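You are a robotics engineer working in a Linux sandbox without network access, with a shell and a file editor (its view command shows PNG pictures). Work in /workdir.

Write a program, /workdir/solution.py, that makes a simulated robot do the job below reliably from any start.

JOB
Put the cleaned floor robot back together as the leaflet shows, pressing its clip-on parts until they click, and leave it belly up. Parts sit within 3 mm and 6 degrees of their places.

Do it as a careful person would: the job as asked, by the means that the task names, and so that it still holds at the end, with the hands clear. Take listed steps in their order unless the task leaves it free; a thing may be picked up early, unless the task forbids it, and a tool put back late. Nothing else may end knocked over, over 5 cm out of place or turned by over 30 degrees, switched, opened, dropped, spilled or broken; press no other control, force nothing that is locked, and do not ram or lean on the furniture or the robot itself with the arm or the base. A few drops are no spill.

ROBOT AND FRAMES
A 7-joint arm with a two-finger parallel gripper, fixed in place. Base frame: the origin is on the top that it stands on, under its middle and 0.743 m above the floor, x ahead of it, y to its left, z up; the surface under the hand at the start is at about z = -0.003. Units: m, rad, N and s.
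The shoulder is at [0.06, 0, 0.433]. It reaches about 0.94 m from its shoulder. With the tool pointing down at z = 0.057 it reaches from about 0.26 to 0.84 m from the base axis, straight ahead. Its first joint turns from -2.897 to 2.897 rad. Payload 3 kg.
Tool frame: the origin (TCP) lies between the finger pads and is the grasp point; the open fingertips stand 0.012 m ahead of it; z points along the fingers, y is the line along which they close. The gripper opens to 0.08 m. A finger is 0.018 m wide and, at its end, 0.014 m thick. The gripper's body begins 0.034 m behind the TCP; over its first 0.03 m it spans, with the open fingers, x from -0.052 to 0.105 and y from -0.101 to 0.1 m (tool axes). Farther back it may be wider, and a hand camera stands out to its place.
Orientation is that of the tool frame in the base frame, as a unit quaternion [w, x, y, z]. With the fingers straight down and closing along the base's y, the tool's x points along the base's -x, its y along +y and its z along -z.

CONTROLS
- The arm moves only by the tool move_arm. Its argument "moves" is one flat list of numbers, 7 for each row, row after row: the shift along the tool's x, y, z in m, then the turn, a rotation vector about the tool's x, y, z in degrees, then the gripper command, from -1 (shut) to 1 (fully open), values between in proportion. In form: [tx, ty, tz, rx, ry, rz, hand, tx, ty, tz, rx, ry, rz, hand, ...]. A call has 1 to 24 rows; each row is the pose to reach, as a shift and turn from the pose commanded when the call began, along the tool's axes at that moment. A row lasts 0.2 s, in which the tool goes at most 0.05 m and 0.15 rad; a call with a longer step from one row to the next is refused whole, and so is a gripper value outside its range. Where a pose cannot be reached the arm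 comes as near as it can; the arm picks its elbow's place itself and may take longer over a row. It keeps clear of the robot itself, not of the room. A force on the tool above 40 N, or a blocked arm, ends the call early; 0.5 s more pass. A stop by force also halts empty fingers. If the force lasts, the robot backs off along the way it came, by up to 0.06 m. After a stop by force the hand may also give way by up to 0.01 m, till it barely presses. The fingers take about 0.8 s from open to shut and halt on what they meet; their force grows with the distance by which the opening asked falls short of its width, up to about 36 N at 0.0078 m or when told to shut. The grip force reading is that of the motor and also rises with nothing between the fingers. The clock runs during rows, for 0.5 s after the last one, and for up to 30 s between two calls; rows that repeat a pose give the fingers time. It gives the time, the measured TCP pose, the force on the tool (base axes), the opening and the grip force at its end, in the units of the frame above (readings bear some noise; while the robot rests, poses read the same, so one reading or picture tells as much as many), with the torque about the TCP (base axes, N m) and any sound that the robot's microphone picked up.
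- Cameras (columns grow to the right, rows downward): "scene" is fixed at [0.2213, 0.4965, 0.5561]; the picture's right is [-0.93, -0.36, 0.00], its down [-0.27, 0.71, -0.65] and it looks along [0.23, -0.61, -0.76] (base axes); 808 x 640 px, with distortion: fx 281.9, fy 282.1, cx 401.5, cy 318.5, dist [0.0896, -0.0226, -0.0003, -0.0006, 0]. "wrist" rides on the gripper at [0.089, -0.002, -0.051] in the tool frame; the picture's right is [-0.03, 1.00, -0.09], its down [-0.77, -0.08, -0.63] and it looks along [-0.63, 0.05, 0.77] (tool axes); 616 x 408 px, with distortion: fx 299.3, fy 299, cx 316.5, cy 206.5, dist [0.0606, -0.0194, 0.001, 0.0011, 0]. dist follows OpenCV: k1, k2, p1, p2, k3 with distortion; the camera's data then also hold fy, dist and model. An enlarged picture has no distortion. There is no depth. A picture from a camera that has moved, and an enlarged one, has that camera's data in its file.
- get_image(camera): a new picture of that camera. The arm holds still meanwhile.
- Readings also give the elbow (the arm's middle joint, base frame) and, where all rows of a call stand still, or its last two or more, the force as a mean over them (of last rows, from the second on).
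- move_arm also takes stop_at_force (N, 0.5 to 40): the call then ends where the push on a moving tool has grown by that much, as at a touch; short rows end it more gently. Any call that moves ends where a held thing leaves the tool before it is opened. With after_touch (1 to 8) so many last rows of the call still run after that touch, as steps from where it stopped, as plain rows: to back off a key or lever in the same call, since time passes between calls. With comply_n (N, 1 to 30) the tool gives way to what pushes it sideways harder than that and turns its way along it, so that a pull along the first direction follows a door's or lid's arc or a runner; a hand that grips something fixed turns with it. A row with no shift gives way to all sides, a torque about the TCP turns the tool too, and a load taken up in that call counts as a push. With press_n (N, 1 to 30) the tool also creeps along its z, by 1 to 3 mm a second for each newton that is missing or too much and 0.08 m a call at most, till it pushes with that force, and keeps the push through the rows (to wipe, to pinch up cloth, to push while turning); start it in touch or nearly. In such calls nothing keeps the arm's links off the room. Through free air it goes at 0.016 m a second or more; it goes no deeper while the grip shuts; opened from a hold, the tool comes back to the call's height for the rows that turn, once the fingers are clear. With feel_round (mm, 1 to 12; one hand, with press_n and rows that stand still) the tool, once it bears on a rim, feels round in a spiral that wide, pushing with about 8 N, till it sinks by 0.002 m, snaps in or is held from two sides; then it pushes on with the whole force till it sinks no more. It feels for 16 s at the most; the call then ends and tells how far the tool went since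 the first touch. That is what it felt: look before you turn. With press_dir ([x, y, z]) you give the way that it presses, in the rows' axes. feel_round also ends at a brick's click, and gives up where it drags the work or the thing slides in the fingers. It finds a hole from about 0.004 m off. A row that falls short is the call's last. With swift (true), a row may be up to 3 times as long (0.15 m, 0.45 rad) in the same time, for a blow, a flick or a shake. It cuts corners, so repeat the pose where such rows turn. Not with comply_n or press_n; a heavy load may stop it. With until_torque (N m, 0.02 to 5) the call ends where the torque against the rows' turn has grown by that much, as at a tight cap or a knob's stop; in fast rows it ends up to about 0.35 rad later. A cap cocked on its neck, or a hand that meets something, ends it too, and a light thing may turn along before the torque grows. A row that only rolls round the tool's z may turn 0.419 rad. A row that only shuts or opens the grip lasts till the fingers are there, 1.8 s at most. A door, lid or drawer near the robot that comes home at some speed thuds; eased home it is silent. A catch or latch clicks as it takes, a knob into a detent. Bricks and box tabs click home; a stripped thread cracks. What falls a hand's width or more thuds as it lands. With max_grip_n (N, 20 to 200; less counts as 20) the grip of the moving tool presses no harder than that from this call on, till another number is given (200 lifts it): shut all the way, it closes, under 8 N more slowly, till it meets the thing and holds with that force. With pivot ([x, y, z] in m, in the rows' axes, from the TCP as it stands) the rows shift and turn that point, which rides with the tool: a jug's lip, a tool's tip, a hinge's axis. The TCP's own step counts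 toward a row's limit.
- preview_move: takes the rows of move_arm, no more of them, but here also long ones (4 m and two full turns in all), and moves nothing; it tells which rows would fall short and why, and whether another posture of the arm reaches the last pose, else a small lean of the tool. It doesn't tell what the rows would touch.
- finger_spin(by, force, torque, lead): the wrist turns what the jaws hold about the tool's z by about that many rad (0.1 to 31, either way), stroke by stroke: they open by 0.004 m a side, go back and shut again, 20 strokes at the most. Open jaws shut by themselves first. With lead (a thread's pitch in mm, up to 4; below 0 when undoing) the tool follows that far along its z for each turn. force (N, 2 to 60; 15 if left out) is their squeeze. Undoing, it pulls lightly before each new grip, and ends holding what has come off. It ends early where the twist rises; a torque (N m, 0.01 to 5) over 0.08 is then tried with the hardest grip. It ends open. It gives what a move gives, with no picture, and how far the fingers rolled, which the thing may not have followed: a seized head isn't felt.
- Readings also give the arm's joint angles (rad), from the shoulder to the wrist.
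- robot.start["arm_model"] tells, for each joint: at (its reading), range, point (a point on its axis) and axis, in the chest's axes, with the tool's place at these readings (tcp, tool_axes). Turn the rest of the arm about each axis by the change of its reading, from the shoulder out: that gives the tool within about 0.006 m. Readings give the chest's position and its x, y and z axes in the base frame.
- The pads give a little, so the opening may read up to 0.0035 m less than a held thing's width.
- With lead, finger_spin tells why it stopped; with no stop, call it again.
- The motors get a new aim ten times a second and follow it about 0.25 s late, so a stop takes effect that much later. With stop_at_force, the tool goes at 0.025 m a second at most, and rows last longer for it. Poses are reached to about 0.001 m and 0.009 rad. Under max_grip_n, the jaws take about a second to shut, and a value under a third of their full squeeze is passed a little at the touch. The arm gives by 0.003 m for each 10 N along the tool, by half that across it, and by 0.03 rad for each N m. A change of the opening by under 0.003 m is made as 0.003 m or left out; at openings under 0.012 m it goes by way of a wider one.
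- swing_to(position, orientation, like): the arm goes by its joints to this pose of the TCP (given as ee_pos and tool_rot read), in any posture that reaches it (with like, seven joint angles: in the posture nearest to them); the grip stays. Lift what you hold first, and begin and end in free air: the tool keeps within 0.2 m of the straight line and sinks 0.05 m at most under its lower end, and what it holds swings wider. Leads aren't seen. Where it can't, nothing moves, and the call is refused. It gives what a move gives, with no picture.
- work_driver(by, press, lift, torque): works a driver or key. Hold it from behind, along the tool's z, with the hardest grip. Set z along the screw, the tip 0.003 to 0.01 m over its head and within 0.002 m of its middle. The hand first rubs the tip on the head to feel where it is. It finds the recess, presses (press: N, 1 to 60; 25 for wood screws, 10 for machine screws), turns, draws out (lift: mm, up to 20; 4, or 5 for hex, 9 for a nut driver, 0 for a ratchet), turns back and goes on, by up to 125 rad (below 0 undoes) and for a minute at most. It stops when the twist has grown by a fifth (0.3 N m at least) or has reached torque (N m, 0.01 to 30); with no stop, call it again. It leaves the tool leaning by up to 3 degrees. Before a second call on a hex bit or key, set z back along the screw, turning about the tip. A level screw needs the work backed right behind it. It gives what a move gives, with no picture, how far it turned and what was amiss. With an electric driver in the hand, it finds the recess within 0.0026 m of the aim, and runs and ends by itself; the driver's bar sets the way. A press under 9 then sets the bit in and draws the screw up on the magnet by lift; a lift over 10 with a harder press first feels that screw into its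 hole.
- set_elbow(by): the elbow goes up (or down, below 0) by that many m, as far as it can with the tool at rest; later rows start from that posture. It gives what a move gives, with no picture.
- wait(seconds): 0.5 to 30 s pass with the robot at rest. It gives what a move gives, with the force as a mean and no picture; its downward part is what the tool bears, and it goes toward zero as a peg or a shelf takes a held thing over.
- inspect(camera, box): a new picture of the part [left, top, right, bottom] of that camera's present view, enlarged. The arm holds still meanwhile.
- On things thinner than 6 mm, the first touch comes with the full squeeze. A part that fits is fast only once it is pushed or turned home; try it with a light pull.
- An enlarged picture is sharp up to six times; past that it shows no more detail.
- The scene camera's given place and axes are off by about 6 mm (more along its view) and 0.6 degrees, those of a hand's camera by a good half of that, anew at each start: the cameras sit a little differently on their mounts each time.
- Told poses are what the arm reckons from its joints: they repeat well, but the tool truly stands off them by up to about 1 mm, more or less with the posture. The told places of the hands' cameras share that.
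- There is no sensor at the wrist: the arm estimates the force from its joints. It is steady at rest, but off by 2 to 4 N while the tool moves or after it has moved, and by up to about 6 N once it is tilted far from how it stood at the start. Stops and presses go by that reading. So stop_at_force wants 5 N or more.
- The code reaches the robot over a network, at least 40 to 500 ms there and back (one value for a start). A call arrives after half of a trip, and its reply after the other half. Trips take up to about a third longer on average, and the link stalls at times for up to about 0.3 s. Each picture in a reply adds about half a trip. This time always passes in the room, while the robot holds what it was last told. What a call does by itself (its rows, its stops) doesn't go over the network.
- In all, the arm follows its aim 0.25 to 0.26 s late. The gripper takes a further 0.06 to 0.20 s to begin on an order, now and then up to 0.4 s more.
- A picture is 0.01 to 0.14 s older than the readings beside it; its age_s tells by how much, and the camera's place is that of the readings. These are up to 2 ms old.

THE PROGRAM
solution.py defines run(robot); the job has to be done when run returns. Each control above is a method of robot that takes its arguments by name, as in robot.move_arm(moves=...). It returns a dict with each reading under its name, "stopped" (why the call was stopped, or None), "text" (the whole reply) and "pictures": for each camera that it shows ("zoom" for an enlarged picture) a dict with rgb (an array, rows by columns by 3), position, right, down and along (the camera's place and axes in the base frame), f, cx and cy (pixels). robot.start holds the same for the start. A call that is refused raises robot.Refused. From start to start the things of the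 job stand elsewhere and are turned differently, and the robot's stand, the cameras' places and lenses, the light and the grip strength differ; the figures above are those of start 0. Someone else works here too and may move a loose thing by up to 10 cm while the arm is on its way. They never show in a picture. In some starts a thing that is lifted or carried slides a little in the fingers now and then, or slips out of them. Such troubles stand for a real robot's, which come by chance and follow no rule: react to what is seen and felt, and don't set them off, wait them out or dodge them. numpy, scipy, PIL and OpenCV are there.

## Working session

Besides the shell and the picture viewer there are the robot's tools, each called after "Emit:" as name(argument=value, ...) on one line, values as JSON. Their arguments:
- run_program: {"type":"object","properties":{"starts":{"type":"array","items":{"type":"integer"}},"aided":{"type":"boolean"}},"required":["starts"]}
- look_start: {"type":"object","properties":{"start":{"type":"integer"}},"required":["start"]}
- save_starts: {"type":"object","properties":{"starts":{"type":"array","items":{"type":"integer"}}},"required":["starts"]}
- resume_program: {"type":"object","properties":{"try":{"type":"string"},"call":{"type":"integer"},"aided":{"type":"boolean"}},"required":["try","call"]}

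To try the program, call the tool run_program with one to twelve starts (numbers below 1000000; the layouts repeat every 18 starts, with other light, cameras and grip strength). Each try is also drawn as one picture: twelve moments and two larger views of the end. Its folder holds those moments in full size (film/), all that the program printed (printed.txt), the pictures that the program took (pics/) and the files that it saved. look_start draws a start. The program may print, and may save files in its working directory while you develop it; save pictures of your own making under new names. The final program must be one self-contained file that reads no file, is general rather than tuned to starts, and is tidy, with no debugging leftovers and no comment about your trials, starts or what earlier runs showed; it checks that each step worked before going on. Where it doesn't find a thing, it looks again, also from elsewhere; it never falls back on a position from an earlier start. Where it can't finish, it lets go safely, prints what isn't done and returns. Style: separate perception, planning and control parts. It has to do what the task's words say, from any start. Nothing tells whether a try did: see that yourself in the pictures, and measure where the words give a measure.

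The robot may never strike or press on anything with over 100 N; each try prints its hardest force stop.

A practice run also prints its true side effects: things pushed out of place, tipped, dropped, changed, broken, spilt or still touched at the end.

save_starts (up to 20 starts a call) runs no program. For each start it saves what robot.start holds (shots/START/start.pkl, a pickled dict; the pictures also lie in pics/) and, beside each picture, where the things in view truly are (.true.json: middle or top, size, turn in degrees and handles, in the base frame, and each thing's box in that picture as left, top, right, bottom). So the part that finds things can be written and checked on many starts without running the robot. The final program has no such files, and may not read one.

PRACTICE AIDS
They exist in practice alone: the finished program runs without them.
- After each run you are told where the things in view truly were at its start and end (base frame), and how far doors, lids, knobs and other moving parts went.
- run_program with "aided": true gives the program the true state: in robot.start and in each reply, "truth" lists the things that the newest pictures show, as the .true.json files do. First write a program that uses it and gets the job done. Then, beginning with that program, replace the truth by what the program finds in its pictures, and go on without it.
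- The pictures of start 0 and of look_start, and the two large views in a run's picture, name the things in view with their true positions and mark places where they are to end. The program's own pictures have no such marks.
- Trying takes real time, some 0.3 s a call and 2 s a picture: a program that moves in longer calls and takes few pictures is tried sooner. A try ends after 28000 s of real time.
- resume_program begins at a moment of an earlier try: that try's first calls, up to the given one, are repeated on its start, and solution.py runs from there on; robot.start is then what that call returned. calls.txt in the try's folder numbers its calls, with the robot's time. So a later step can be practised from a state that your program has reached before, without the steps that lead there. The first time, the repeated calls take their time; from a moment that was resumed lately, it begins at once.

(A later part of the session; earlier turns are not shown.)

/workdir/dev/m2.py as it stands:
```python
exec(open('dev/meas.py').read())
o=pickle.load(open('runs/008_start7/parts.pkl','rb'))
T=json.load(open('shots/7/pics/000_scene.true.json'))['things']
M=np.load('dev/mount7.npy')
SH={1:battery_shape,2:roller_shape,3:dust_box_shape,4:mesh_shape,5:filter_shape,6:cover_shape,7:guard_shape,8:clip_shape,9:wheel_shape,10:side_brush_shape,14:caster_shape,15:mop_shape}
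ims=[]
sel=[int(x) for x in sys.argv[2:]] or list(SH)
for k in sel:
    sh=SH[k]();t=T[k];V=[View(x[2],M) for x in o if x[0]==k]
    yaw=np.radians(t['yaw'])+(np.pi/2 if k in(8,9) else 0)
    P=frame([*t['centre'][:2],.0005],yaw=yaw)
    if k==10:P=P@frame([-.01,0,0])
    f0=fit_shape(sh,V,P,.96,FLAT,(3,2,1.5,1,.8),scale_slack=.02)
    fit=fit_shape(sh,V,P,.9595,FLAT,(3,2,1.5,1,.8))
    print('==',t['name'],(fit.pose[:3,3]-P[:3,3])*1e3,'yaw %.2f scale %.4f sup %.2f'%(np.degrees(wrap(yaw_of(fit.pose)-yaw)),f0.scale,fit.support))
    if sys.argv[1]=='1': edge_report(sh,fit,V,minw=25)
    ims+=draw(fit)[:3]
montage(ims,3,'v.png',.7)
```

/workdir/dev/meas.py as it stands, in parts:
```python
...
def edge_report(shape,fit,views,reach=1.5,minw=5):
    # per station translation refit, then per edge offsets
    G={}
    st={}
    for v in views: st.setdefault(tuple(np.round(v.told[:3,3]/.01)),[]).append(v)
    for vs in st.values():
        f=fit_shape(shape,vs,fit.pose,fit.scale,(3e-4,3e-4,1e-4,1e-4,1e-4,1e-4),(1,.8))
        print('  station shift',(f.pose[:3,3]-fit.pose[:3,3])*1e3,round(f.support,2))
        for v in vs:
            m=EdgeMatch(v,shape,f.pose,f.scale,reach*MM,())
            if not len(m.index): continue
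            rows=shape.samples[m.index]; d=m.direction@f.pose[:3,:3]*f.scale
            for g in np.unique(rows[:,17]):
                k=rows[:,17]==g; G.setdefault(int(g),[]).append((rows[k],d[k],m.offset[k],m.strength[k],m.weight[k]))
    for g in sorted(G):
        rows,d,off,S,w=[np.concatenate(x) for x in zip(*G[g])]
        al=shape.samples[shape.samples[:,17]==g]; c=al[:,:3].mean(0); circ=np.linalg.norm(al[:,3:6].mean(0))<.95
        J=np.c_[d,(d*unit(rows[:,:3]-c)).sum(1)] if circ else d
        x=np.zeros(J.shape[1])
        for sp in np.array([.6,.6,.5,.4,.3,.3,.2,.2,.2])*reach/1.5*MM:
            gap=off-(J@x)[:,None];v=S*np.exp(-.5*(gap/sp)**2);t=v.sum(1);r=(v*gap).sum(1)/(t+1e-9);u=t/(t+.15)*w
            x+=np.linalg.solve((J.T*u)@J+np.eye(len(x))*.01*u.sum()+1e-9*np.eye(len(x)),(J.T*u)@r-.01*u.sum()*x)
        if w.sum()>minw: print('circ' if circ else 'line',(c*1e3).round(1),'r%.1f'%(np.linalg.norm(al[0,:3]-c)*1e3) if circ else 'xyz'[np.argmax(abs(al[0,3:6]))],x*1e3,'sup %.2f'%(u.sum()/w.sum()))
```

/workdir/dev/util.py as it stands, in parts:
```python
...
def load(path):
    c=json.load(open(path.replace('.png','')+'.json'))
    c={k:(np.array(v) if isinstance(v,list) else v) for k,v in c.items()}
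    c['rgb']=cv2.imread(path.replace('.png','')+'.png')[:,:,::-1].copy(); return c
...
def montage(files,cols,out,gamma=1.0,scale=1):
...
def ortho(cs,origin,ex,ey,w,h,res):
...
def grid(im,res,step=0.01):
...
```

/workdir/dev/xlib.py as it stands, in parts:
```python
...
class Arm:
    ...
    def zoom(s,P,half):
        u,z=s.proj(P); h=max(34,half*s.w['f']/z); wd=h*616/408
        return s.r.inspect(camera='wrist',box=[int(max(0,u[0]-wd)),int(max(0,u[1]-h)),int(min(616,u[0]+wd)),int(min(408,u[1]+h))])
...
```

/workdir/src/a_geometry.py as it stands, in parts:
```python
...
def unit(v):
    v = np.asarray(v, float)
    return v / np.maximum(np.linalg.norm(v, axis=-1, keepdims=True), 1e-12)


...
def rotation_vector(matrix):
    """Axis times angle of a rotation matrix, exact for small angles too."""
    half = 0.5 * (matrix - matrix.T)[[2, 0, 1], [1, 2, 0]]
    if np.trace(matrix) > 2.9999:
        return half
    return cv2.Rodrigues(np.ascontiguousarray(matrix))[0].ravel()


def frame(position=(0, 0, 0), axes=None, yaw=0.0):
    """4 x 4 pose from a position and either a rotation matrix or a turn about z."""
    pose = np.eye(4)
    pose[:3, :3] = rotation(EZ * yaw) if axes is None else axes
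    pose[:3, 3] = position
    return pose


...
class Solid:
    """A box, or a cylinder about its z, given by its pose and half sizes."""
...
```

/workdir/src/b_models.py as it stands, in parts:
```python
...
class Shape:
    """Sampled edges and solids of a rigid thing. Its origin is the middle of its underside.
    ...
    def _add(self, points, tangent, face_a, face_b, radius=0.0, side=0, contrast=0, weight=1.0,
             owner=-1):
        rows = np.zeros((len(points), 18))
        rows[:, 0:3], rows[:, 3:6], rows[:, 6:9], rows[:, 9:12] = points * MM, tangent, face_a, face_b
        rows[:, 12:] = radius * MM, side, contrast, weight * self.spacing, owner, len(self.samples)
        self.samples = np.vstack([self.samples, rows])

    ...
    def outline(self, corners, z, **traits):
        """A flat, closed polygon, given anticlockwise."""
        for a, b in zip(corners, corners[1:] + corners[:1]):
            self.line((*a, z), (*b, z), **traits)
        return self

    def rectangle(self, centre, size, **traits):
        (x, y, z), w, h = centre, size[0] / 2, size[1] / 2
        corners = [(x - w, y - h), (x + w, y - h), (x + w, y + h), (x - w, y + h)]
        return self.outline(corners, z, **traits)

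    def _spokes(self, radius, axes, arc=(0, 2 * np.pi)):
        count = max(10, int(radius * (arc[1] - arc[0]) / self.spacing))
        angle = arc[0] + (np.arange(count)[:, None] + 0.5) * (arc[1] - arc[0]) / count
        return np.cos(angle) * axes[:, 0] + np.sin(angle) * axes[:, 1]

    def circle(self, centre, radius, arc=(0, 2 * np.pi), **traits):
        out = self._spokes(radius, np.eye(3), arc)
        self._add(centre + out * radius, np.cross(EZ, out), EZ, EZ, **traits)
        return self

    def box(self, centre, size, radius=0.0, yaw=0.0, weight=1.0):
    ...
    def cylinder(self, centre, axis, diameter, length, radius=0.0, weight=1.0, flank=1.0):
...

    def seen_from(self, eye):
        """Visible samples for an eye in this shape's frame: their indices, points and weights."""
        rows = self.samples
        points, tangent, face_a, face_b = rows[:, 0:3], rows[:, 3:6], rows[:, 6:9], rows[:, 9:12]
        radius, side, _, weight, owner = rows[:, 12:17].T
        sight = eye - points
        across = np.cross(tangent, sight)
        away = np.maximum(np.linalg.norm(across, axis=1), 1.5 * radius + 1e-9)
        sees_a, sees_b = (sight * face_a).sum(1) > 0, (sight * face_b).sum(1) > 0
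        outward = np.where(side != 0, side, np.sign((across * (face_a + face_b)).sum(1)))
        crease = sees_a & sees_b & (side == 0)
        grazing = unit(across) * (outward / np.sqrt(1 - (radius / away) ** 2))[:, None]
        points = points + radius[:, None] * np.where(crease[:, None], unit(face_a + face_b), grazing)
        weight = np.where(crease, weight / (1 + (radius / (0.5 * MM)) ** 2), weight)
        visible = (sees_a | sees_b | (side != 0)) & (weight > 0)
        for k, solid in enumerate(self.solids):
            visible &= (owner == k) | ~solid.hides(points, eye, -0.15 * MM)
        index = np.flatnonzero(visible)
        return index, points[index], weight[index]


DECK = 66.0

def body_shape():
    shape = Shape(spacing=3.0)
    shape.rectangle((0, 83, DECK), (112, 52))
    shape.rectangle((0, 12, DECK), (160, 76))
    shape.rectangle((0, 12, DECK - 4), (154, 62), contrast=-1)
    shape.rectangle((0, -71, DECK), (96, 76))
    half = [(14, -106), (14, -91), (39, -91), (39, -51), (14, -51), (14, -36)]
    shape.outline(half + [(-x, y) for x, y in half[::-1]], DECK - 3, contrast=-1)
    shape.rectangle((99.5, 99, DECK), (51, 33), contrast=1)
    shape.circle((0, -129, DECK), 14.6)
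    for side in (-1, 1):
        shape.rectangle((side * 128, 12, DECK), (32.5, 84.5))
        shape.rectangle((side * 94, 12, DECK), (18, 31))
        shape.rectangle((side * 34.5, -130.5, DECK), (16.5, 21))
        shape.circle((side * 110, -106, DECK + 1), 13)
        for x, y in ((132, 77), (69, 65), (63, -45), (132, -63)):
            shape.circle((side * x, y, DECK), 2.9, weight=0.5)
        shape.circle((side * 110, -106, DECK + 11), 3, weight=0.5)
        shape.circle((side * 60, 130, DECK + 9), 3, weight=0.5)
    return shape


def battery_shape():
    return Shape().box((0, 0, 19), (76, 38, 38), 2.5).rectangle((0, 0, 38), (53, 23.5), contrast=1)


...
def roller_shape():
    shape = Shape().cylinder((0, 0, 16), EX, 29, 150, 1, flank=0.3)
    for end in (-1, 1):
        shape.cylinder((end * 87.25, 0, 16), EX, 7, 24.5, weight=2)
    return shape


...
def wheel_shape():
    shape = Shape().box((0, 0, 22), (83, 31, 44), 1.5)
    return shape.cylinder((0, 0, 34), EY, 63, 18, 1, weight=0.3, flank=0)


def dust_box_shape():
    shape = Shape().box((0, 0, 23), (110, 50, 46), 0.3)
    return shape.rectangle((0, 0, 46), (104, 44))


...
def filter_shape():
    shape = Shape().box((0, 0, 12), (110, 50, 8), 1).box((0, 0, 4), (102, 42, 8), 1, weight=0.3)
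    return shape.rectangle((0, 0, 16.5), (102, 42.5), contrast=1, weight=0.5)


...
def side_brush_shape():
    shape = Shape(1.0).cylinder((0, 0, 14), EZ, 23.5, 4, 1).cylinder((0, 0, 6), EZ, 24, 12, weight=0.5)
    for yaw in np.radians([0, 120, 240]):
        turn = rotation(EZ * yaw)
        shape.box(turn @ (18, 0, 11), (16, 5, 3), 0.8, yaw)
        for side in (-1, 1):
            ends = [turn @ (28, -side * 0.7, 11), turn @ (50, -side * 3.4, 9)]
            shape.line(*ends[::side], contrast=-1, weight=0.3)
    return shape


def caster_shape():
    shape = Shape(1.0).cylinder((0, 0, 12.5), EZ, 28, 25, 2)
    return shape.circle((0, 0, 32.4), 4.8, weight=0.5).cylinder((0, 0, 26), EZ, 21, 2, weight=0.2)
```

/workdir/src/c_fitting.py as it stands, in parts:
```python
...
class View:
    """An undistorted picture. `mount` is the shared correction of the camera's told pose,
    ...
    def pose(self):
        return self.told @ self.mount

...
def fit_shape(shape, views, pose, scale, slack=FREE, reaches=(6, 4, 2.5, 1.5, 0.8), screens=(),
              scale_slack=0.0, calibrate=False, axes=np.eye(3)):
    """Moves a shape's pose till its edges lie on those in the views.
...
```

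```bash
cd /workdir; python3 - <<'E'
import re
s=open('src/b_models.py').read()
a=s.index('def body_shape');b=s.index('def battery_shape')
s=s[:a]+'''def body_shape():
    shape = Shape(spacing=3.0)
    shape.rectangle((0, 82, DECK), (110.8, 50.9))
    shape.rectangle((0, 12, DECK), (159.0, 74.9))
    shape.rectangle((0, 12, DECK - 3), (152, 61.9), contrast=-1)
    shape.rectangle((0, -70.1, DECK), (94.9, 74.9))
    half = [(13.9, -104.6), (13.9, -89.5), (38.4, -89.5), (38.4, -50.7), (13.9, -50.7), (13.9, -35.7)]
    shape.outline(half + [(-x, y) for x, y in half[::-1]], DECK - 3, contrast=-1)
    shape.rectangle((98.2, 98.1, DECK + 0.2), (50.3, 32.4), contrast=1)
    shape.circle((0, -127.3, DECK), 14.4)
    for side in (-1, 1):
        shape.rectangle((side * 126.2, 12, DECK), (31.8, 83.8))
        shape.rectangle((side * 93.1, 12, DECK), (17.8, 30.8))
        shape.rectangle((side * 34, -128.2, DECK + 0.6), (16.3, 20.3))
        shape.circle((side * 108.1, -104.2, DECK + 1.3), 13)
        for x, y in ((130.1, 76.1), (68, 64.1), (62.1, -44.1), (130.2, -62.1)):
            shape.circle((side * x, y, DECK + 0.4), 2.9, weight=0.5)
        shape.circle((side * 108.1, -104.2, DECK + 11.2), 2.9, weight=0.5)
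        shape.circle((side * 60, 129.1, DECK + 8), 2.9, weight=0.5)
    return shape


'''+s[b:]
open('src/b_models.py','w').write(s)
E
cat > dev/m1.py <<'E'
exec(open('dev/meas.py').read())
f=sorted(glob.glob('runs/005_start7/pics/*zoom.png'))[10:]
out,hand=pickle.load(open('runs/009_start7/cal.pkl','rb'))
sh=body_shape()
for pics in (out,out+[load(x) for i,x in enumerate(f) if i%7]):
    M=np.eye(4);V=[View(x,M) for x in pics]
    fit=fit_shape(sh,V,frame([.403,.101,0],yaw=np.radians(-96)),.9585,FLAT,(6,4,2.5,1.5,1.5,1,.8),scale_slack=.02,calibrate=True)
    print(fit.pose[:3,3]*1e3,np.degrees(rotation_vector(fit.pose[:3,:3])),fit.scale,fit.support,M[:3,3]*1e3,np.degrees(rotation_vector(M[:3,:3])))
np.save('dev/mount7.npy',M)
if len(sys.argv)>1: edge_report(sh,fit,V)
ims=[]
for p,R,w,z1,z2 in hand:
    d=unit(p-z1['position']);ex=R[:,1] if abs(d@R[:,0])>.7 else R[:,0];print(w)
    ims.append(grid(ortho([z1,z2],p-R[:,2]*.08,ex,-R[:,2],.26,.22,.0004),.0004,.02))
montage(ims,3,'v.png',.8)
E
python3 dev/m1.py; python3 dev/m2.py 0; cp v.png v2.png; python3 dev/m1.py >/dev/null
```

```text
[402.91 100.86   0.18] [  0.03   0.01 -96.06] 0.956168973820114 0.9116910343881786 [-0.66  0.81  5.17] [ 0.11  0.02 -0.05]
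[402.94 100.89   0.47] [  0.03   0.   -96.08] 0.9564223083619118 0.9219159450578837 [-0.62  0.94  4.89] [ 0.12  0.03 -0.04]
0.0303
0.0303
0.0303
== battery pack [ 0.27 -0.99  0.41] yaw 0.31 scale 0.9486 sup 0.86
== brush roller [-0.41 -0.02 -0.97] yaw -0.25 scale 0.9291 sup 0.65
== dust box [ 0.17  0.2  -0.57] yaw -0.36 scale 0.9572 sup 0.95
== mesh screen [-0.33  0.2   0.62] yaw -0.11 scale 0.9582 sup 0.95
== pleated filter [-0.24  0.34  0.19] yaw 0.19 scale 0.9486 sup 0.80
== battery cover [ 0.23 -0.14  0.14] yaw 0.39 scale 0.9562 sup 0.96
== brush guard [ 0.19 -0.28 -0.55] yaw -0.21 scale 0.9549 sup 0.85
== axle clip [-0.41  0.3  -0.04] yaw -0.18 scale 0.9591 sup 0.95
== wheel module [-0.11 -0.02 -0.76] yaw -0.42 scale 0.9499 sup 0.87
== side brush [ 1.29  0.08 -3.24] yaw -0.20 scale 0.9792 sup 0.64
== ball caster [-0.26 -0.22 -1.18] yaw 7.89 scale 0.9468 sup 0.80
== mop plate [-0.35 -0.75 -0.91] yaw 0.18 scale 0.9578 sup 0.87
```

View /workdir/v.png

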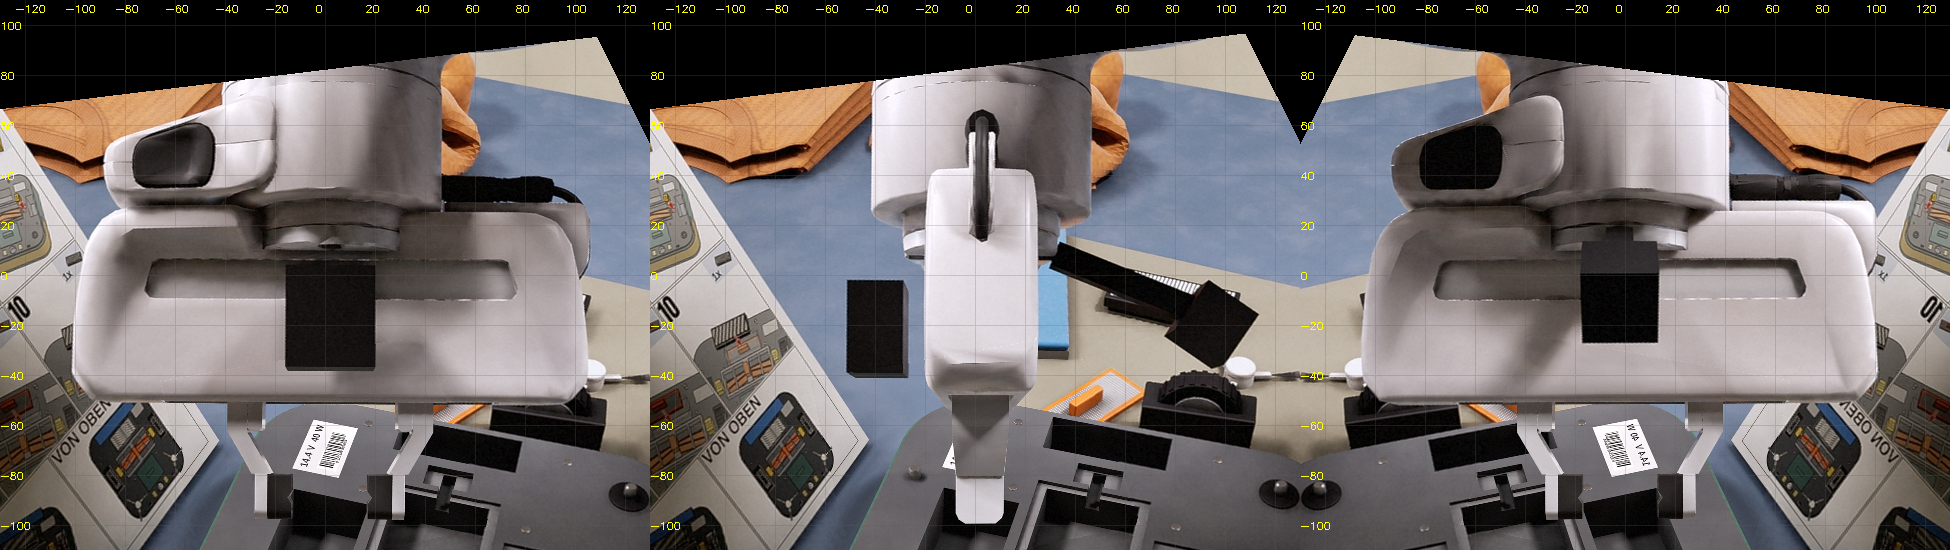

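```bash
cd /workdir; sed -i 's/\.9595/.9566/' dev/m2.py; python3 dev/m2.py 1 2 3 5 9 10 14 | grep -v station
```

```text
== brush roller [-0.43 -0.04 -0.86] yaw -0.24 scale 0.9291 sup 0.65
circ [-74.   0.  16.] r13.5 [ 1.92  0.14  0.64 -0.88] sup 0.52
line [ 0.  0. 16.] x [-0.   -0.92  0.32] sup 0.61
circ [74.  0. 16.] r13.5 [ 0.09  0.62 -1.94 -0.16] sup 0.18
line [ 0.  0. 16.] x [-0.    0.52  1.6 ] sup 0.62
circ [-99.5   0.   16. ] r3.5 [-0.12  0.19  0.22  0.09] sup 0.83
line [-87.3   0.   16. ] x [ 0.    0.14 -0.14] sup 0.78
line [-87.3   0.   16. ] x [-0.   -0.08  0.06] sup 0.80
circ [75.  0. 16.] r3.5 [ 0.49 -0.79  0.46  0.46] sup 0.38
line [87.3  0.  16. ] x [-0.   0.1 -0.2] sup 0.71
circ [99.5  0.  16. ] r3.5 [ 0.06 -0.7  -0.12 -0.6 ] sup 0.71
line [87.3  0.  16. ] x [ 0.   -0.01  0.26] sup 0.74
== dust box [ 0.17  0.2  -0.2 ] yaw -0.36 scale 0.9572 sup 0.95
line [  0.  -24.7   0.3] x [0.   0.1  0.04] sup 0.86
line [  0.  -24.7  45.7] x [-0.    0.07  0.09] sup 0.81
line [ 0.  24.7  0.3] x [-0.   -0.2  -0.15] sup 0.85
line [ 0.  24.7 45.7] x [ 0.   -0.06 -0.08] sup 0.83
line [-54.7   0.    0.3] y [0.04 0.   0.28] sup 0.85
line [54.7  0.   0.3] y [-0.05  0.    0.71] sup 0.73
line [-54.7   0.   45.7] y [-0.11  0.   -0.03] sup 0.82
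line [54.7  0.  45.7] y [ 0.09 -0.    0.07] sup 0.77
line [-54.7 -24.7  23. ] z [ 0.36 -0.13 -0.  ] sup 0.74
line [-54.7  24.7  23. ] z [-0.01 -0.02  0.  ] sup 0.83
line [ 54.7 -24.7  23. ] z [-0.05 -0.05  0.  ] sup 0.72
line [54.7 24.7 23. ] z [-0.38  0.23  0.  ] sup 0.78
line [  0. -22.  46.] x [-0.   -0.11 -0.18] sup 0.84
line [52. -0. 46.] y [ 0.18 -0.   -0.03] sup 0.85
line [-0. 22. 46.] x [ 0.    0.27 -0.16] sup 0.83
line [-52.   0.  46.] y [-0.19 -0.   -0.1 ] sup 0.83
== pleated filter [-0.39  0.41  0.47] yaw 0.18 scale 0.9486 sup 0.80
line [  0. -24.   9.] x [ 0.   -1.35 -0.67] sup 0.81
line [  0. -24.  15.] x [-0.    0.11  0.34] sup 0.86
line [ 0. 24.  9.] x [-0.    0.59 -0.3 ] sup 0.81
line [ 0. 24. 15.] x [-0.   -0.1  -0.01] sup 0.81
line [-54.   0.   9.] y [-0.12 -0.   -0.01] sup 0.86
line [54.  0.  9.] y [ 0.02  0.   -2.47] sup 0.84
line [-54.   0.  15.] y [0.08 0.   0.  ] sup 0.83
line [54.  0. 15.] y [ 0.39 -0.   -0.28] sup 0.83
line [  0.  -21.2  16.5] x [-0.   -0.06  0.35] sup 0.78
line [51.   0.  16.5] y [-0.2  0.   0. ] sup 0.86
line [-0.  21.2 16.5] x [ 0.   -0.48  0.75] sup 0.82
line [-51.   -0.   16.5] y [ 0.58 -0.    0.53] sup 0.86
== wheel module [-0.13 -0.06 -0.44] yaw -0.28 scale 0.9499 sup 0.90
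line [ -0.  -14.    1.5] x [ 0.    0.14 -0.05] sup 0.79
line [ -0.  -14.   42.5] x [ 0.    0.13 -0.05] sup 0.84
line [-0.  14.   1.5] x [-0.   -0.07  0.03] sup 0.80
line [-0.  14.  42.5] x [-0.   -0.11 -0.34] sup 0.76
line [-40.    0.   42.5] y [0.14 0.   0.07] sup 0.84
line [40.   0.  42.5] y [-0.09  0.   -0.02] sup 0.86
line [-40. -14.  22.] z [ 0.38 -0.09 -0.  ] sup 0.84
line [-40.  14.  22.] z [ 0.18 -0.06 -0.  ] sup 0.85
line [ 40. -14.  22.] z [-0.19 -0.05  0.  ] sup 0.86
line [40. 14. 22.] z [-0.2  -0.05  0.  ] sup 0.86
circ [-0. -8. 34.] r30.5 [0.24 0.14 0.12 0.36] sup 0.68
circ [-0.  8. 34.] r30.5 [ 0.64 -0.81  0.48  0.33] sup 0.62
== side brush [ 1.29  0.08 -3.23] yaw -0.20 scale 0.9792 sup 0.64
circ [-0. -0. 13.] r10.8 [ 0.03 -0.13  0.61  0.16] sup 0.78
circ [-0. -0. 15.] r10.8 [-0.13 -0.    1.8   0.29] sup 0.54
circ [-0. -0.  0.] r12.0 [ 0.31 -0.29  1.1  -0.49] sup 0.51
circ [-0. -0. 12.] r12.0 [-0.12 -0.03  1.53  0.12] sup 0.76
line [18.  -1.7 11.7] x [ 0.   -0.14 -2.27] sup 0.81
line [18.   1.7 11.7] x [ 0.    0.05 -2.44] sup 0.80
line [39.  2. 10.] x [-0.14  0.02 -1.48] sup 0.65
line [39. -2. 10.] x [ 0.02  0.48 -0.39] sup 0.48
line [-7.5 16.4 10.3] y [ 0.03  0.02 -0.06] sup 0.81
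line [-7.5 16.4 11.7] y [ 0.13  0.08 -2.24] sup 0.76
line [-10.5  14.7  11.7] y [-0.09 -0.05 -2.17] sup 0.74
line [-10.5 -14.7  11.7] y [-0.1   0.06 -2.27] sup 0.82
line [ -7.5 -16.4  10.3] y [-0.03  0.02  0.25] sup 0.76
line [ -7.5 -16.4  11.7] y [ 0.06 -0.03 -1.88] sup 0.78
== ball caster [-0.26 -0.22 -1.06] yaw 7.50 scale 0.9468 sup 0.81
circ [-0. -0.  2.] r12.0 [-0.04  0.03  0.49 -0.08] sup 0.75
line [ 0.   0.  12.5] z [-0.16  0.07  0.  ] sup 0.75
circ [-0. -0. 23.] r12.0 [-0.02 -0.02  0.14 -0.19] sup 0.76
line [ 0.   0.  12.5] z [ 0.06  0.   -0.  ] sup 0.71
circ [-0.   0.  32.4] r4.8 [ 0.05 -0.01  1.04  0.22] sup 0.50
circ [-0. -0. 27.] r10.5 [ 0.27 -0.    0.28  0.66] sup 0.52
```

View /workdir/v.png

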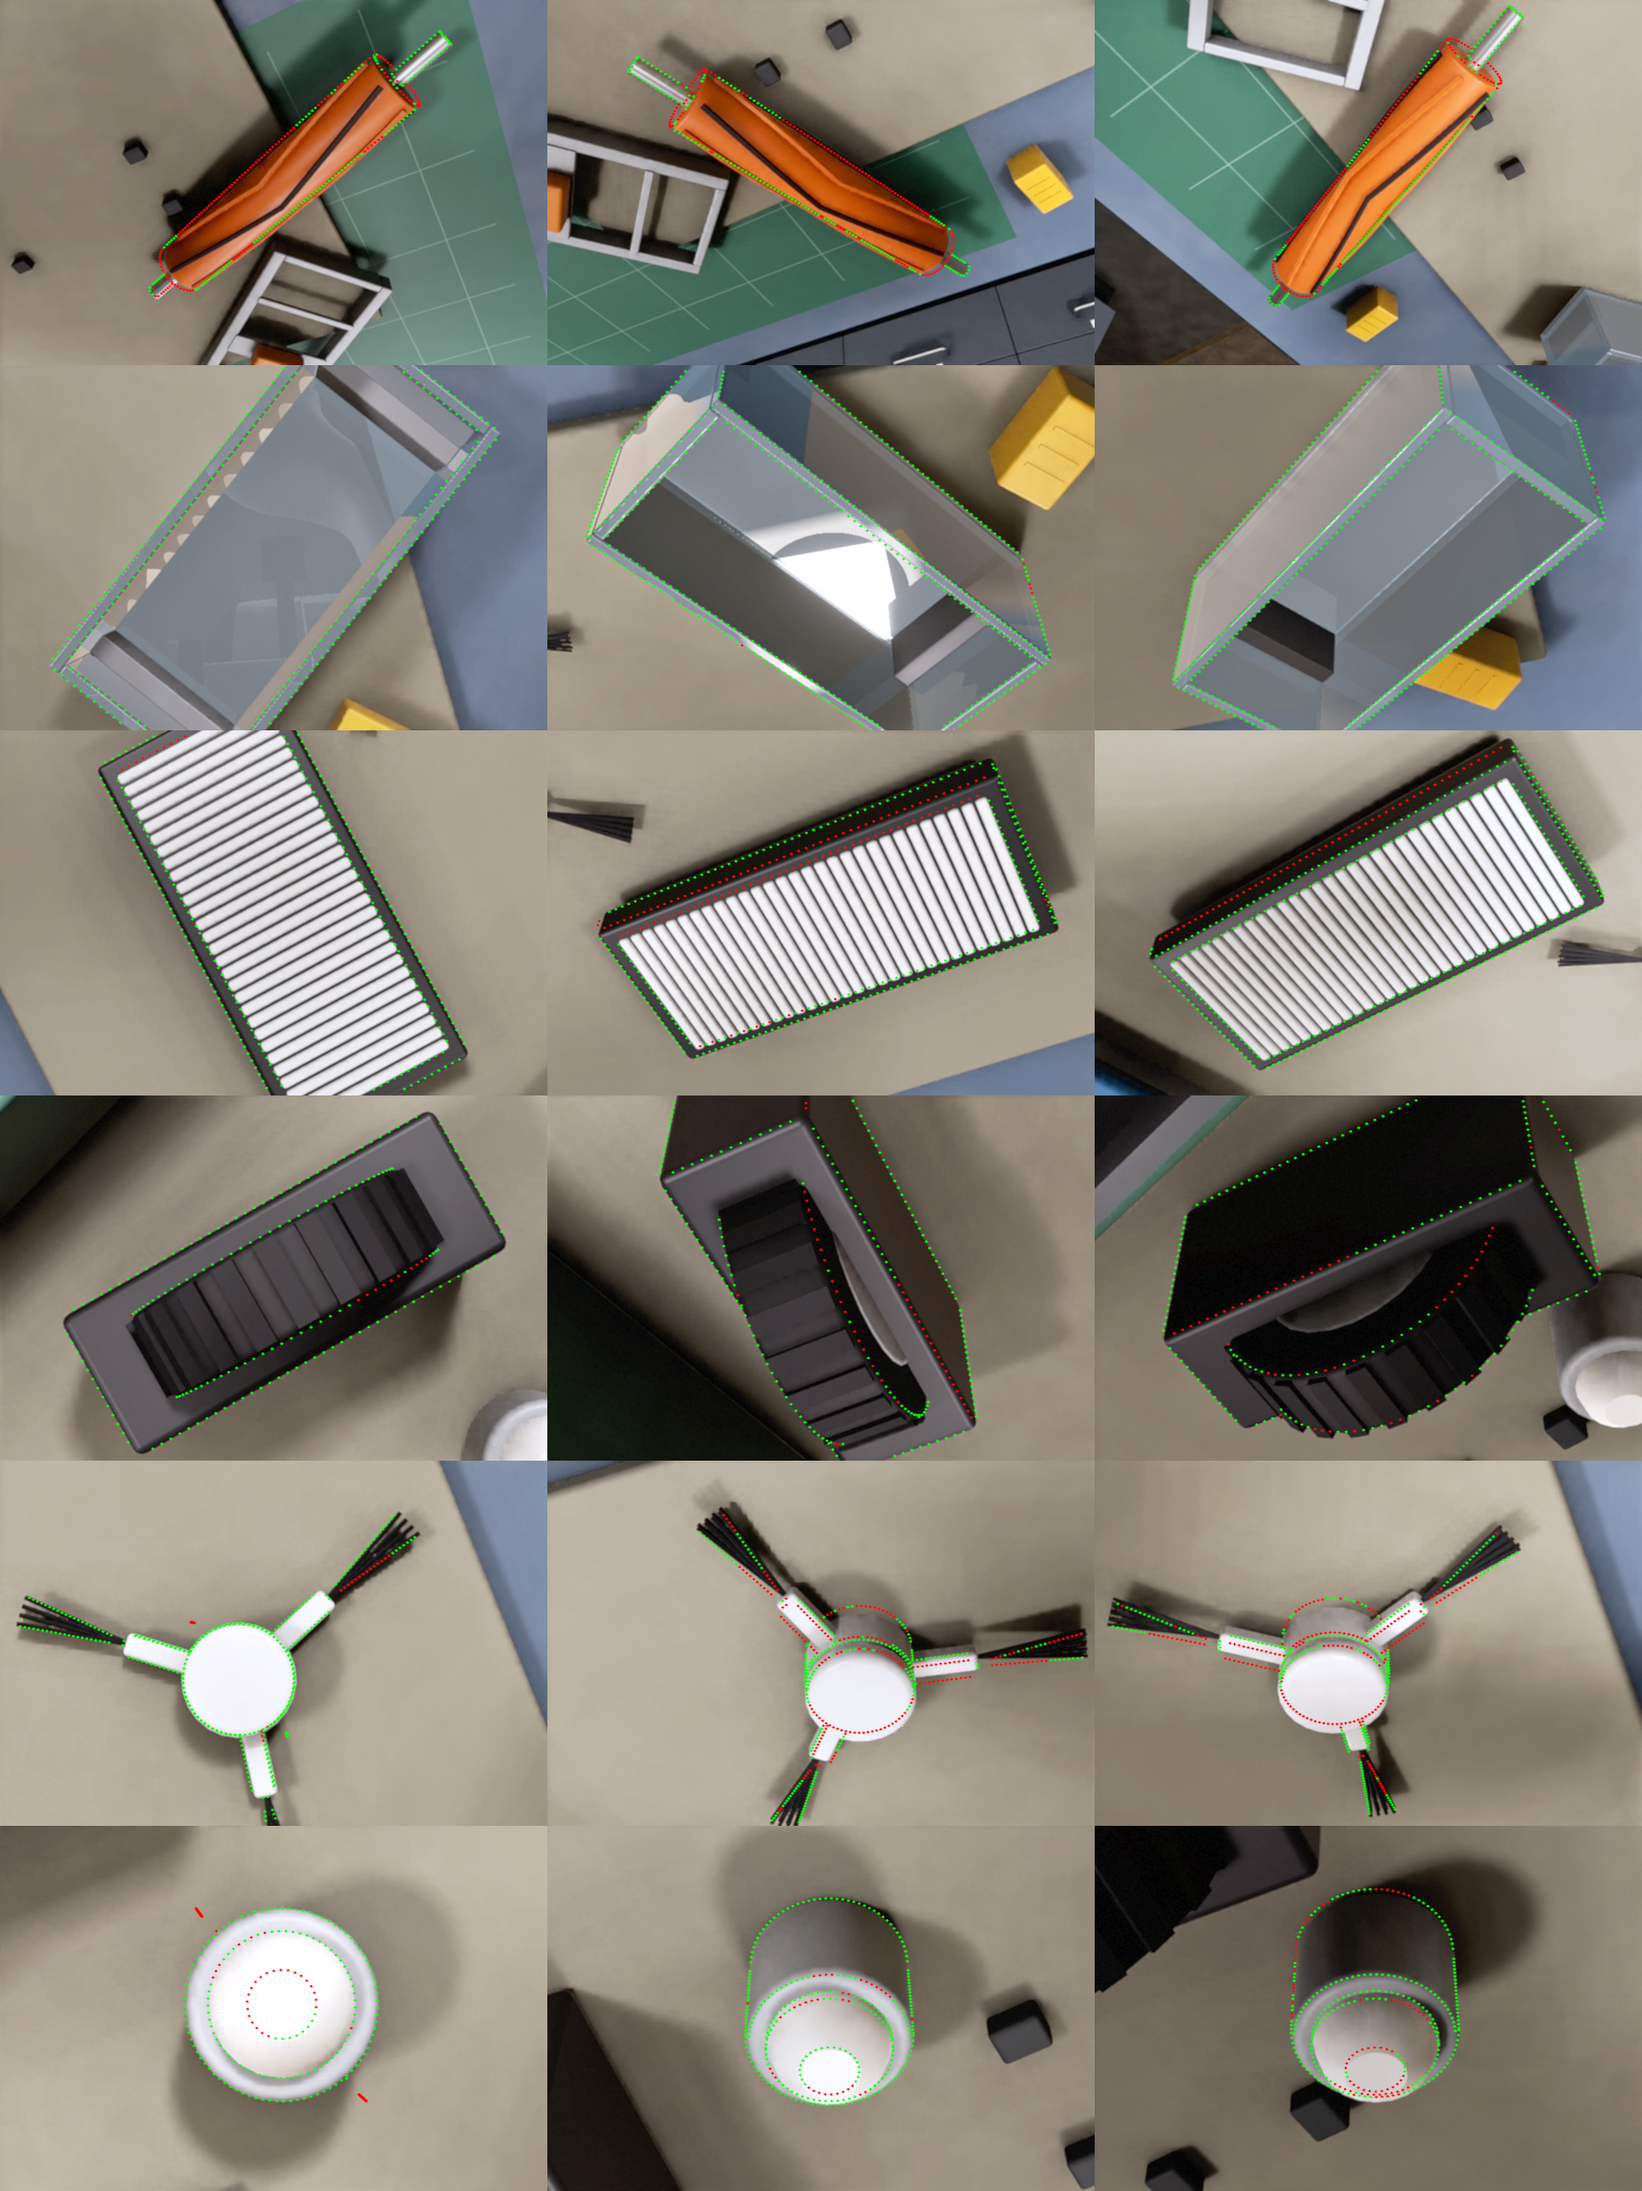

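```bash
cd /workdir; python3 - <<'E'
s=open('src/b_models.py').read()
def rep(a,b):
    global s
    assert a in s,a
    s=s.replace(a,b)
rep('''        away = np.maximum(np.linalg.norm(across, axis=1), 1.5 * radius + 1e-9)
''','''        clear = np.linalg.norm(across, axis=1) > 1.5 * radius
        away = np.where(clear, np.linalg.norm(across, axis=1), 1.0)
''')
rep("& (weight > 0)\n","& (weight > 0) & clear\n")
rep('''    def seen_from(''','''    def dome(self, centre, radius, weight=1.0):
        out = self._spokes(radius, np.eye(3))
        self._add(centre + 0 * out, np.cross(EZ, out), out, EZ, radius=radius, weight=weight,
                  owner=len(self.solids))
        self.solids.append(Solid(frame(np.array(centre) * MM), np.full(3, 0.8 * radius * MM), True))
        return self

    def seen_from(''')
rep("EX, 29, 150, 1, flank=0.3","EX, 26, 146, 1, flank=0.2")
rep("(end * 87.25, 0, 16), EX, 7, 24.5","(end * 86.25, 0, 16), EX, 7, 26.5")
rep("(104, 44)","(104.4, 44.4)")
rep("(83, 31, 44), 1.5","(82.9, 30.9, 44), 1.7")
rep("box((0, 0, 12), (110, 50, 8), 1).box((0, 0, 4), (102, 42, 8), 1, weight=0.3)","box((0, 0, 11), (110, 50, 10), 1.2).box((0, 0, 3), (103, 43, 6), 0.5, weight=0.5)")
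rep("(0, 0, 16.5), (102, 42.5)","(0, 0, 16.7), (101.4, 42)")
rep("EZ, 23.5, 4, 1).cylinder((0, 0, 6), EZ, 24, 12, weight=0.5)","EZ, 23.8, 5, 1.2).cylinder((0, 0, 5.5), EZ, 24, 11)")
rep("cylinder((0, 0, 14)","cylinder((0, 0, 13.5)")
rep("(18, 0, 11)","(18, 0, 6)")
rep("0.7, 11), turn @ (50, -side * 3.4, 9)","0.7, 6), turn @ (50, -side * 3.4, 6)")
rep("cylinder((0, 0, 12.5), EZ, 28, 25, 2)","cylinder((0, 0, 12), EZ, 27.8, 24, 2)")
rep("4.8, weight=0.5).cylinder((0, 0, 26), EZ, 21, 2, weight=0.2)","5, weight=0.5).dome((0, 0, 22.5), 11, 0.5)")
open('src/b_models.py','w').write(s)
E
cat > dev/rep.py <<'E'
class Ed:
    def __init__(s,f): s.f=f; s.s=open(f).read()
    def __call__(s,a,b):
        assert s.s.count(a)==1,(s.s.count(a),a)
        s.s=s.s.replace(a,b); open(s.f,'w').write(s.s)
    def between(s,a,b,t):
        i=s.s.index(a); j=s.s.index(b,i+1) if b else len(s.s)
        s.s=s.s[:i]+t+s.s[j:]; open(s.f,'w').write(s.s)
E
sed -i 's/if w.sum()>minw: print/if w.sum()>minw and abs(x).max()>2.5e-4: print/' dev/meas.py; python3 dev/m2.py 1 | grep -v station; python3 dev/m1.py 1 | grep -v station
```

```text
== battery pack [-0.25 -0.27 -0.58] yaw 0.30 scale 0.9486 sup 0.92
line [  0.  -16.5  35.5] x [ 0.   -0.02 -0.25] sup 0.86
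line [-35.5   0.   35.5] y [ 0.1  -0.    0.28] sup 0.86
line [35.5  0.  35.5] y [ 0.03  0.   -0.31] sup 0.83
line [26.5  0.  38. ] y [-0.31 -0.   -0.01] sup 0.87
line [-26.5  -0.   38. ] y [ 0.3  -0.    0.31] sup 0.86
== brush roller [-0.43  0.03 -0.86] yaw -0.24 scale 0.9590 sup 0.84
circ [-72.  -0.  16.] r12.0 [-0.04  0.36  0.73  0.2 ] sup 0.65
line [ 0.  0. 16.] x [-0.    0.65  0.57] sup 0.63
circ [72. -0. 16.] r12.0 [0.14 0.39 0.28 0.04] sup 0.71
line [ 0.  0. 16.] x [-0.   -0.5   0.37] sup 0.63
circ [73.  0. 16.] r3.5 [-0.13  0.01  0.29 -0.13] sup 0.84
circ [99.5  0.  16. ] r3.5 [0.16 0.63 0.78 0.19] sup 0.71
line [86.3  0.  16. ] x [-0.   -0.04  0.31] sup 0.77
== dust box [ 0.18  0.2  -0.33] yaw -0.37 scale 0.9558 sup 0.96
line [-54.7   0.    0.3] y [-0.02  0.    0.29] sup 0.85
line [54.7  0.   0.3] y [-0.    0.    0.73] sup 0.74
line [-54.7 -24.7  23. ] z [ 0.35 -0.17 -0.  ] sup 0.74
line [54.7 24.7 23. ] z [-0.45  0.27 -0.  ] sup 0.78
== mesh screen [-0.29  0.19  0.91] yaw -0.10 scale 0.9582 sup 0.95
line [  0.  -20.2   0.8] x [-0.    0.41 -1.16] sup 0.86
line [ 0.  20.2  0.8] x [-0.   -0.86  0.17] sup 0.87
line [ 0.  -2.5  5.5] x [-0.   -0.11  0.3 ] sup 0.86
line [ 0.  -2.5 16.5] x [-0.    0.06 -0.58] sup 0.84
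line [ 0.   2.5 16.5] x [ 0.    0.04 -1.08] sup 0.84
== pleated filter [-0.3   0.3   0.52] yaw 0.21 scale 0.9555 sup 0.95
line [  0.  -23.8   7.2] x [-0.   -0.47 -0.22] sup 0.82
line [ 0.  23.8  7.2] x [-0.    0.4  -0.21] sup 0.82
line [53.8  0.   7.2] y [-0.07 -0.   -0.36] sup 0.86
== battery cover [ 0.22 -0.18  0.31] yaw 0.42 scale 0.9562 sup 0.96
line [  0.  -36.3   2.3] x [0.   0.06 0.29] sup 0.85
line [ 0.  36.3  2.3] x [-0.   -0.5   0.57] sup 0.84
line [-46.3   0.    2.3] y [ 0.26 -0.    0.36] sup 0.82
line [ 0. -4.  5.] x [ 0.   -0.31 -0.3 ] sup 0.82
line [ 0.  4. 13.] x [-0.    0.04 -0.94] sup 0.81
== brush guard [-0.03 -0.28 -0.14] yaw -0.23 scale 0.9549 sup 0.88
line [-5.  0. 21.] y [-0.06  0.   -0.31] sup 0.86
line [-7.7  0.  10.7] y [-0.24 -0.    0.58] sup 0.84
line [ 7.7  0.  10.7] y [ 0.17 -0.    0.94] sup 0.77
line [ -0.  -30.6   0.6] x [-0.    0.02  0.42] sup 0.76
line [ -0.  -30.6  10.4] x [ 0.   -0.12 -0.56] sup 0.82
line [-78.4   0.   10.4] y [-0.2   0.   -0.38] sup 0.86
line [-75.6   0.   10.4] y [ 0.33  0.   -0.74] sup 0.87
line [-40.3   0.    9.3] y [-0.22  0.    0.4 ] sup 0.77
line [-43.7   0.   10.7] y [-0.26  0.    0.85] sup 0.85
line [-40.3   0.   10.7] y [-0.02 -0.    0.64] sup 0.86
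line [-0.  30.6 10.4] x [-0.   -0.11 -0.27] sup 0.83
line [-0.  36.4  0.6] x [0.   0.03 0.37] sup 0.78
line [-0.  36.4 10.4] x [-0.    0.27  0.01] sup 0.85
line [75.6  0.   0.6] y [-0.38  0.   -0.19] sup 0.58
line [75.6  0.  10.4] y [-0.24  0.   -1.07] sup 0.85
line [78.4  0.  10.4] y [ 0.4  -0.   -0.85] sup 0.86
line [43.7  0.   9.3] y [-0.76 -0.    0.37] sup 0.87
line [40.3  0.  10.7] y [ 0.1  -0.    0.49] sup 0.82
line [43.7  0.  10.7] y [0.37 0.   0.79] sup 0.87
== axle clip [-0.42  0.31  0.04] yaw -0.22 scale 0.9591 sup 0.95
== wheel module [-0.06  0.01 -0.24] yaw -0.16 scale 0.9530 sup 0.93
circ [-0. -8. 34.] r30.5 [0.28 0.18 0.09 0.33] sup 0.68
circ [-0.  8. 34.] r30.5 [-0.05 -0.79  0.32  0.78] sup 0.61
== side brush [ 1.28  0.08 -0.6 ] yaw -0.30 scale 0.9648 sup 0.92
circ [-0.  -0.  12.2] r10.7 [ 0.01 -0.   -0.75  0.28] sup 0.78
circ [-0. -0.  0.] r12.0 [-0.03 -0.02  0.48 -0.01] sup 0.81
line [39.  2.  6.] x [-0.03  0.26 -0.57] sup 0.74
line [39.  -2.1  6. ] x [-0.03 -0.24 -0.43] sup 0.69
line [-7.5 16.4  5.3] y [ 0.02  0.01 -0.81] sup 0.85
line [-17.7  34.8   6. ] y [ 0.15  0.06 -0.44] sup 0.79
line [ -7.5 -16.4   5.3] y [ 0.09 -0.05 -0.74] sup 0.82
== ball caster [-0.26 -0.17 -0.07] yaw 9.28 scale 0.9599 sup 0.88
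circ [-0.   0.  32.4] r5.0 [ 0.07 -0.02  0.26  0.05] sup 0.49
== mop plate [-0.4  -0.59 -0.66] yaw 0.17 scale 0.9578 sup 0.87
line [ -0. -14.  13.] x [ 0.   -0.02 -0.44] sup 0.53
line [93.  0. 13.] y [-0.22  0.   -0.65] sup 0.82
line [-93.   0.  14.] y [ 0.41 -0.    0.57] sup 0.67
line [93.  0. 14.] y [-0.22 -0.    0.3 ] sup 0.81
line [ -0. -16.   0.] x [-0.   -0.13  0.27] sup 0.69
line [ -0. -16.  11.] x [0.   0.51 0.01] sup 0.55
line [-0. 16.  0.] x [ 0.   -0.29  0.16] sup 0.72
line [-0. 16. 11.] x [ 0.    0.49 -0.29] sup 0.85
line [95. -0. 11.] y [-0.37 -0.    0.09] sup 0.77
[402.91 100.86   0.18] [  0.03   0.01 -96.06] 0.956168973820114 0.9116910343881786 [-0.66  0.81  5.17] [ 0.11  0.02 -0.05]
[402.94 100.89   0.47] [  0.03   0.   -96.08] 0.9564223083619118 0.9219159450578837 [-0.62  0.94  4.89] [ 0.12  0.03 -0.04]
line [102.  12.  66.] y [ 0.09 -0.   -0.26] sup 0.77
0.0303
0.0303
0.0303
```

```bash
cd /workdir; python3 - <<'E'
exec(open('dev/rep.py').read())
e=Ed('src/b_models.py')
e("(53, 23.5)","(52.5, 23.5)")
e("box((0, 0, 2), (102, 42, 4), 0.8).box((0, 0, 11), (32, 8, 14), 1.5)","box((0, 0, 2.4), (102, 42, 4.8), 0.8).box((0, 0, 11.5), (32, 8, 13), 1.5)")
e("rectangle((0, 0, 4), (94, 34))","rectangle((0, 0, 4.8), (94, 34))")
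e("box((0, 0, 11), (110, 50, 10), 1.2)","box((0, 0, 11.1), (110, 50, 9.8), 1.1)")
e("box((0, 0, 17), (14, 32, 12), 2).box((0, 0, 10), (16, 62, 2), 0.3","box((0, 0, 17.3), (14, 32, 11.4), 2).box((0, 0, 10.6), (16, 62, 2), 0.3")
e("side * 33.5, 5.5), (158, 7, 11)","side * 33.5, 5.25), (158, 7, 10.5)")
e("77, 0, 5.5), (4, 60, 11)","77, 0, 5.25), (4.2, 60, 10.5)")
e("42, 0, 10), (4, 62, 2)","42, 0, 10.6), (4, 62, 2)")
e("box((0, 0, 13.5), (190, 32, 5), 2).box((0, 0, 5.5), (190, 32, 11)","box((0, 0, 13.4), (190, 32, 5.2), 2).box((0, 0, 5.4), (190, 32, 10.8)")
e("(18, 0, 6), (16, 5, 3)","(18, 0, 5.6), (16, 5, 3.6)")
e("0.7, 6), turn @ (50, -side * 3.4, 6)","0.9, 5.5), turn @ (50, -side * 3.6, 5.5)")
e("cylinder((0, 0, 13.5), EZ, 23.8, 5, 1.2).cylinder((0, 0, 5.5), EZ, 24, 11)","cylinder((0, 0, 13), EZ, 24, 5.6, 1.3).cylinder((0, 0, 5.2), EZ, 24, 10.4)")
e=Ed('src/c_fitting.py')
e("np.linalg.solve(normal, force) if axes is None else np.linalg.solve(normal, force)","np.linalg.solve(normal, force)")
e(", calibrate=False, axes=np.eye(3)):",", calibrate=False):")
e("along and about `axes`,","along and about the base's axes,")
E
cat > dev/m4.py <<'E'
exec(open('dev/meas.py').read())
def und(c):
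    K=np.array([[c['f'],0,c['cx']],[0,c['fy'],c['cy']],[0,0,1]]);c['rgb']=cv2.undistort(c['rgb'],K,c['dist']);return c
ims=[]
for s in (15,14,12):
    c=und(load(f'shots/{s}/pics/000_scene'))
    ims.append(grid(ortho([c],[0,0,.1],[1,0,0],[0,1,0],.6,.6,.001),.001,.04))
montage(ims,3,'v.png',.6)
for s in range(18):
    T=json.load(open(f'shots/{s}/pics/000_scene.true.json'))['things']
    print(s,[(t['name'],t['centre'][:2],t['yaw']) for t in T if 'yaw' in t and not .23<np.hypot(t['centre'][0]-.06,t['centre'][1])<.765])
E
python3 dev/m4.py
```

```text
0 []
1 [('battery pack', [0.184, -0.124], -78.0), ('brush roller', [0.891, 0.154], 116.0), ('battery cover', [0.068, -0.212], 118.0)]
2 [('battery pack', [0.156, -0.173], 173.0)]
3 [('dust box', [0.83, 0.343], -43.0), ('axle clip', [0.823, 0.274], 89.0), ('axle clip', [0.855, 0.19], 132.0)]
4 [('battery pack', [0.235, -0.089], 41.0), ('brush roller', [0.824, 0.273], -127.0), ('battery cover', [0.097, -0.224], -25.0), ('brush guard', [0.85, 0.08], 123.0), ('axle clip', [0.745, 0.367], -69.0)]
5 []
6 [('battery pack', [0.235, -0.134], 81.0)]
7 [('battery pack', [0.22, -0.104], -126.0)]
8 []
9 [('battery pack', [0.138, -0.204], 18.0), ('dust box', [0.846, -0.195], -108.0), ('brush guard', [0.744, -0.414], -13.0)]
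10 [('battery pack', [0.244, -0.005], 90.0)]
11 []
12 [('battery pack', [0.182, -0.138], 70.0), ('brush guard', [0.814, 0.213], -163.0)]
13 []
14 [('battery pack', [0.213, -0.072], 58.0), ('brush roller', [0.757, 0.338], 128.0), ('battery cover', [0.07, -0.212], -126.0), ('brush guard', [0.851, 0.18], -167.0), ('axle clip', [0.705, 0.458], 71.0)]
15 [('battery pack', [0.202, 0.072], 1.0), ('dust box', [0.222, 0.767], -135.0), ('battery cover', [0.219, -0.136], -50.0), ('brush guard', [0.512, 0.688], 74.0), ('axle clip', [0.308, 0.726], -54.0)]
16 []
17 [('battery pack', [0.111, -0.171], 13.0)]
```

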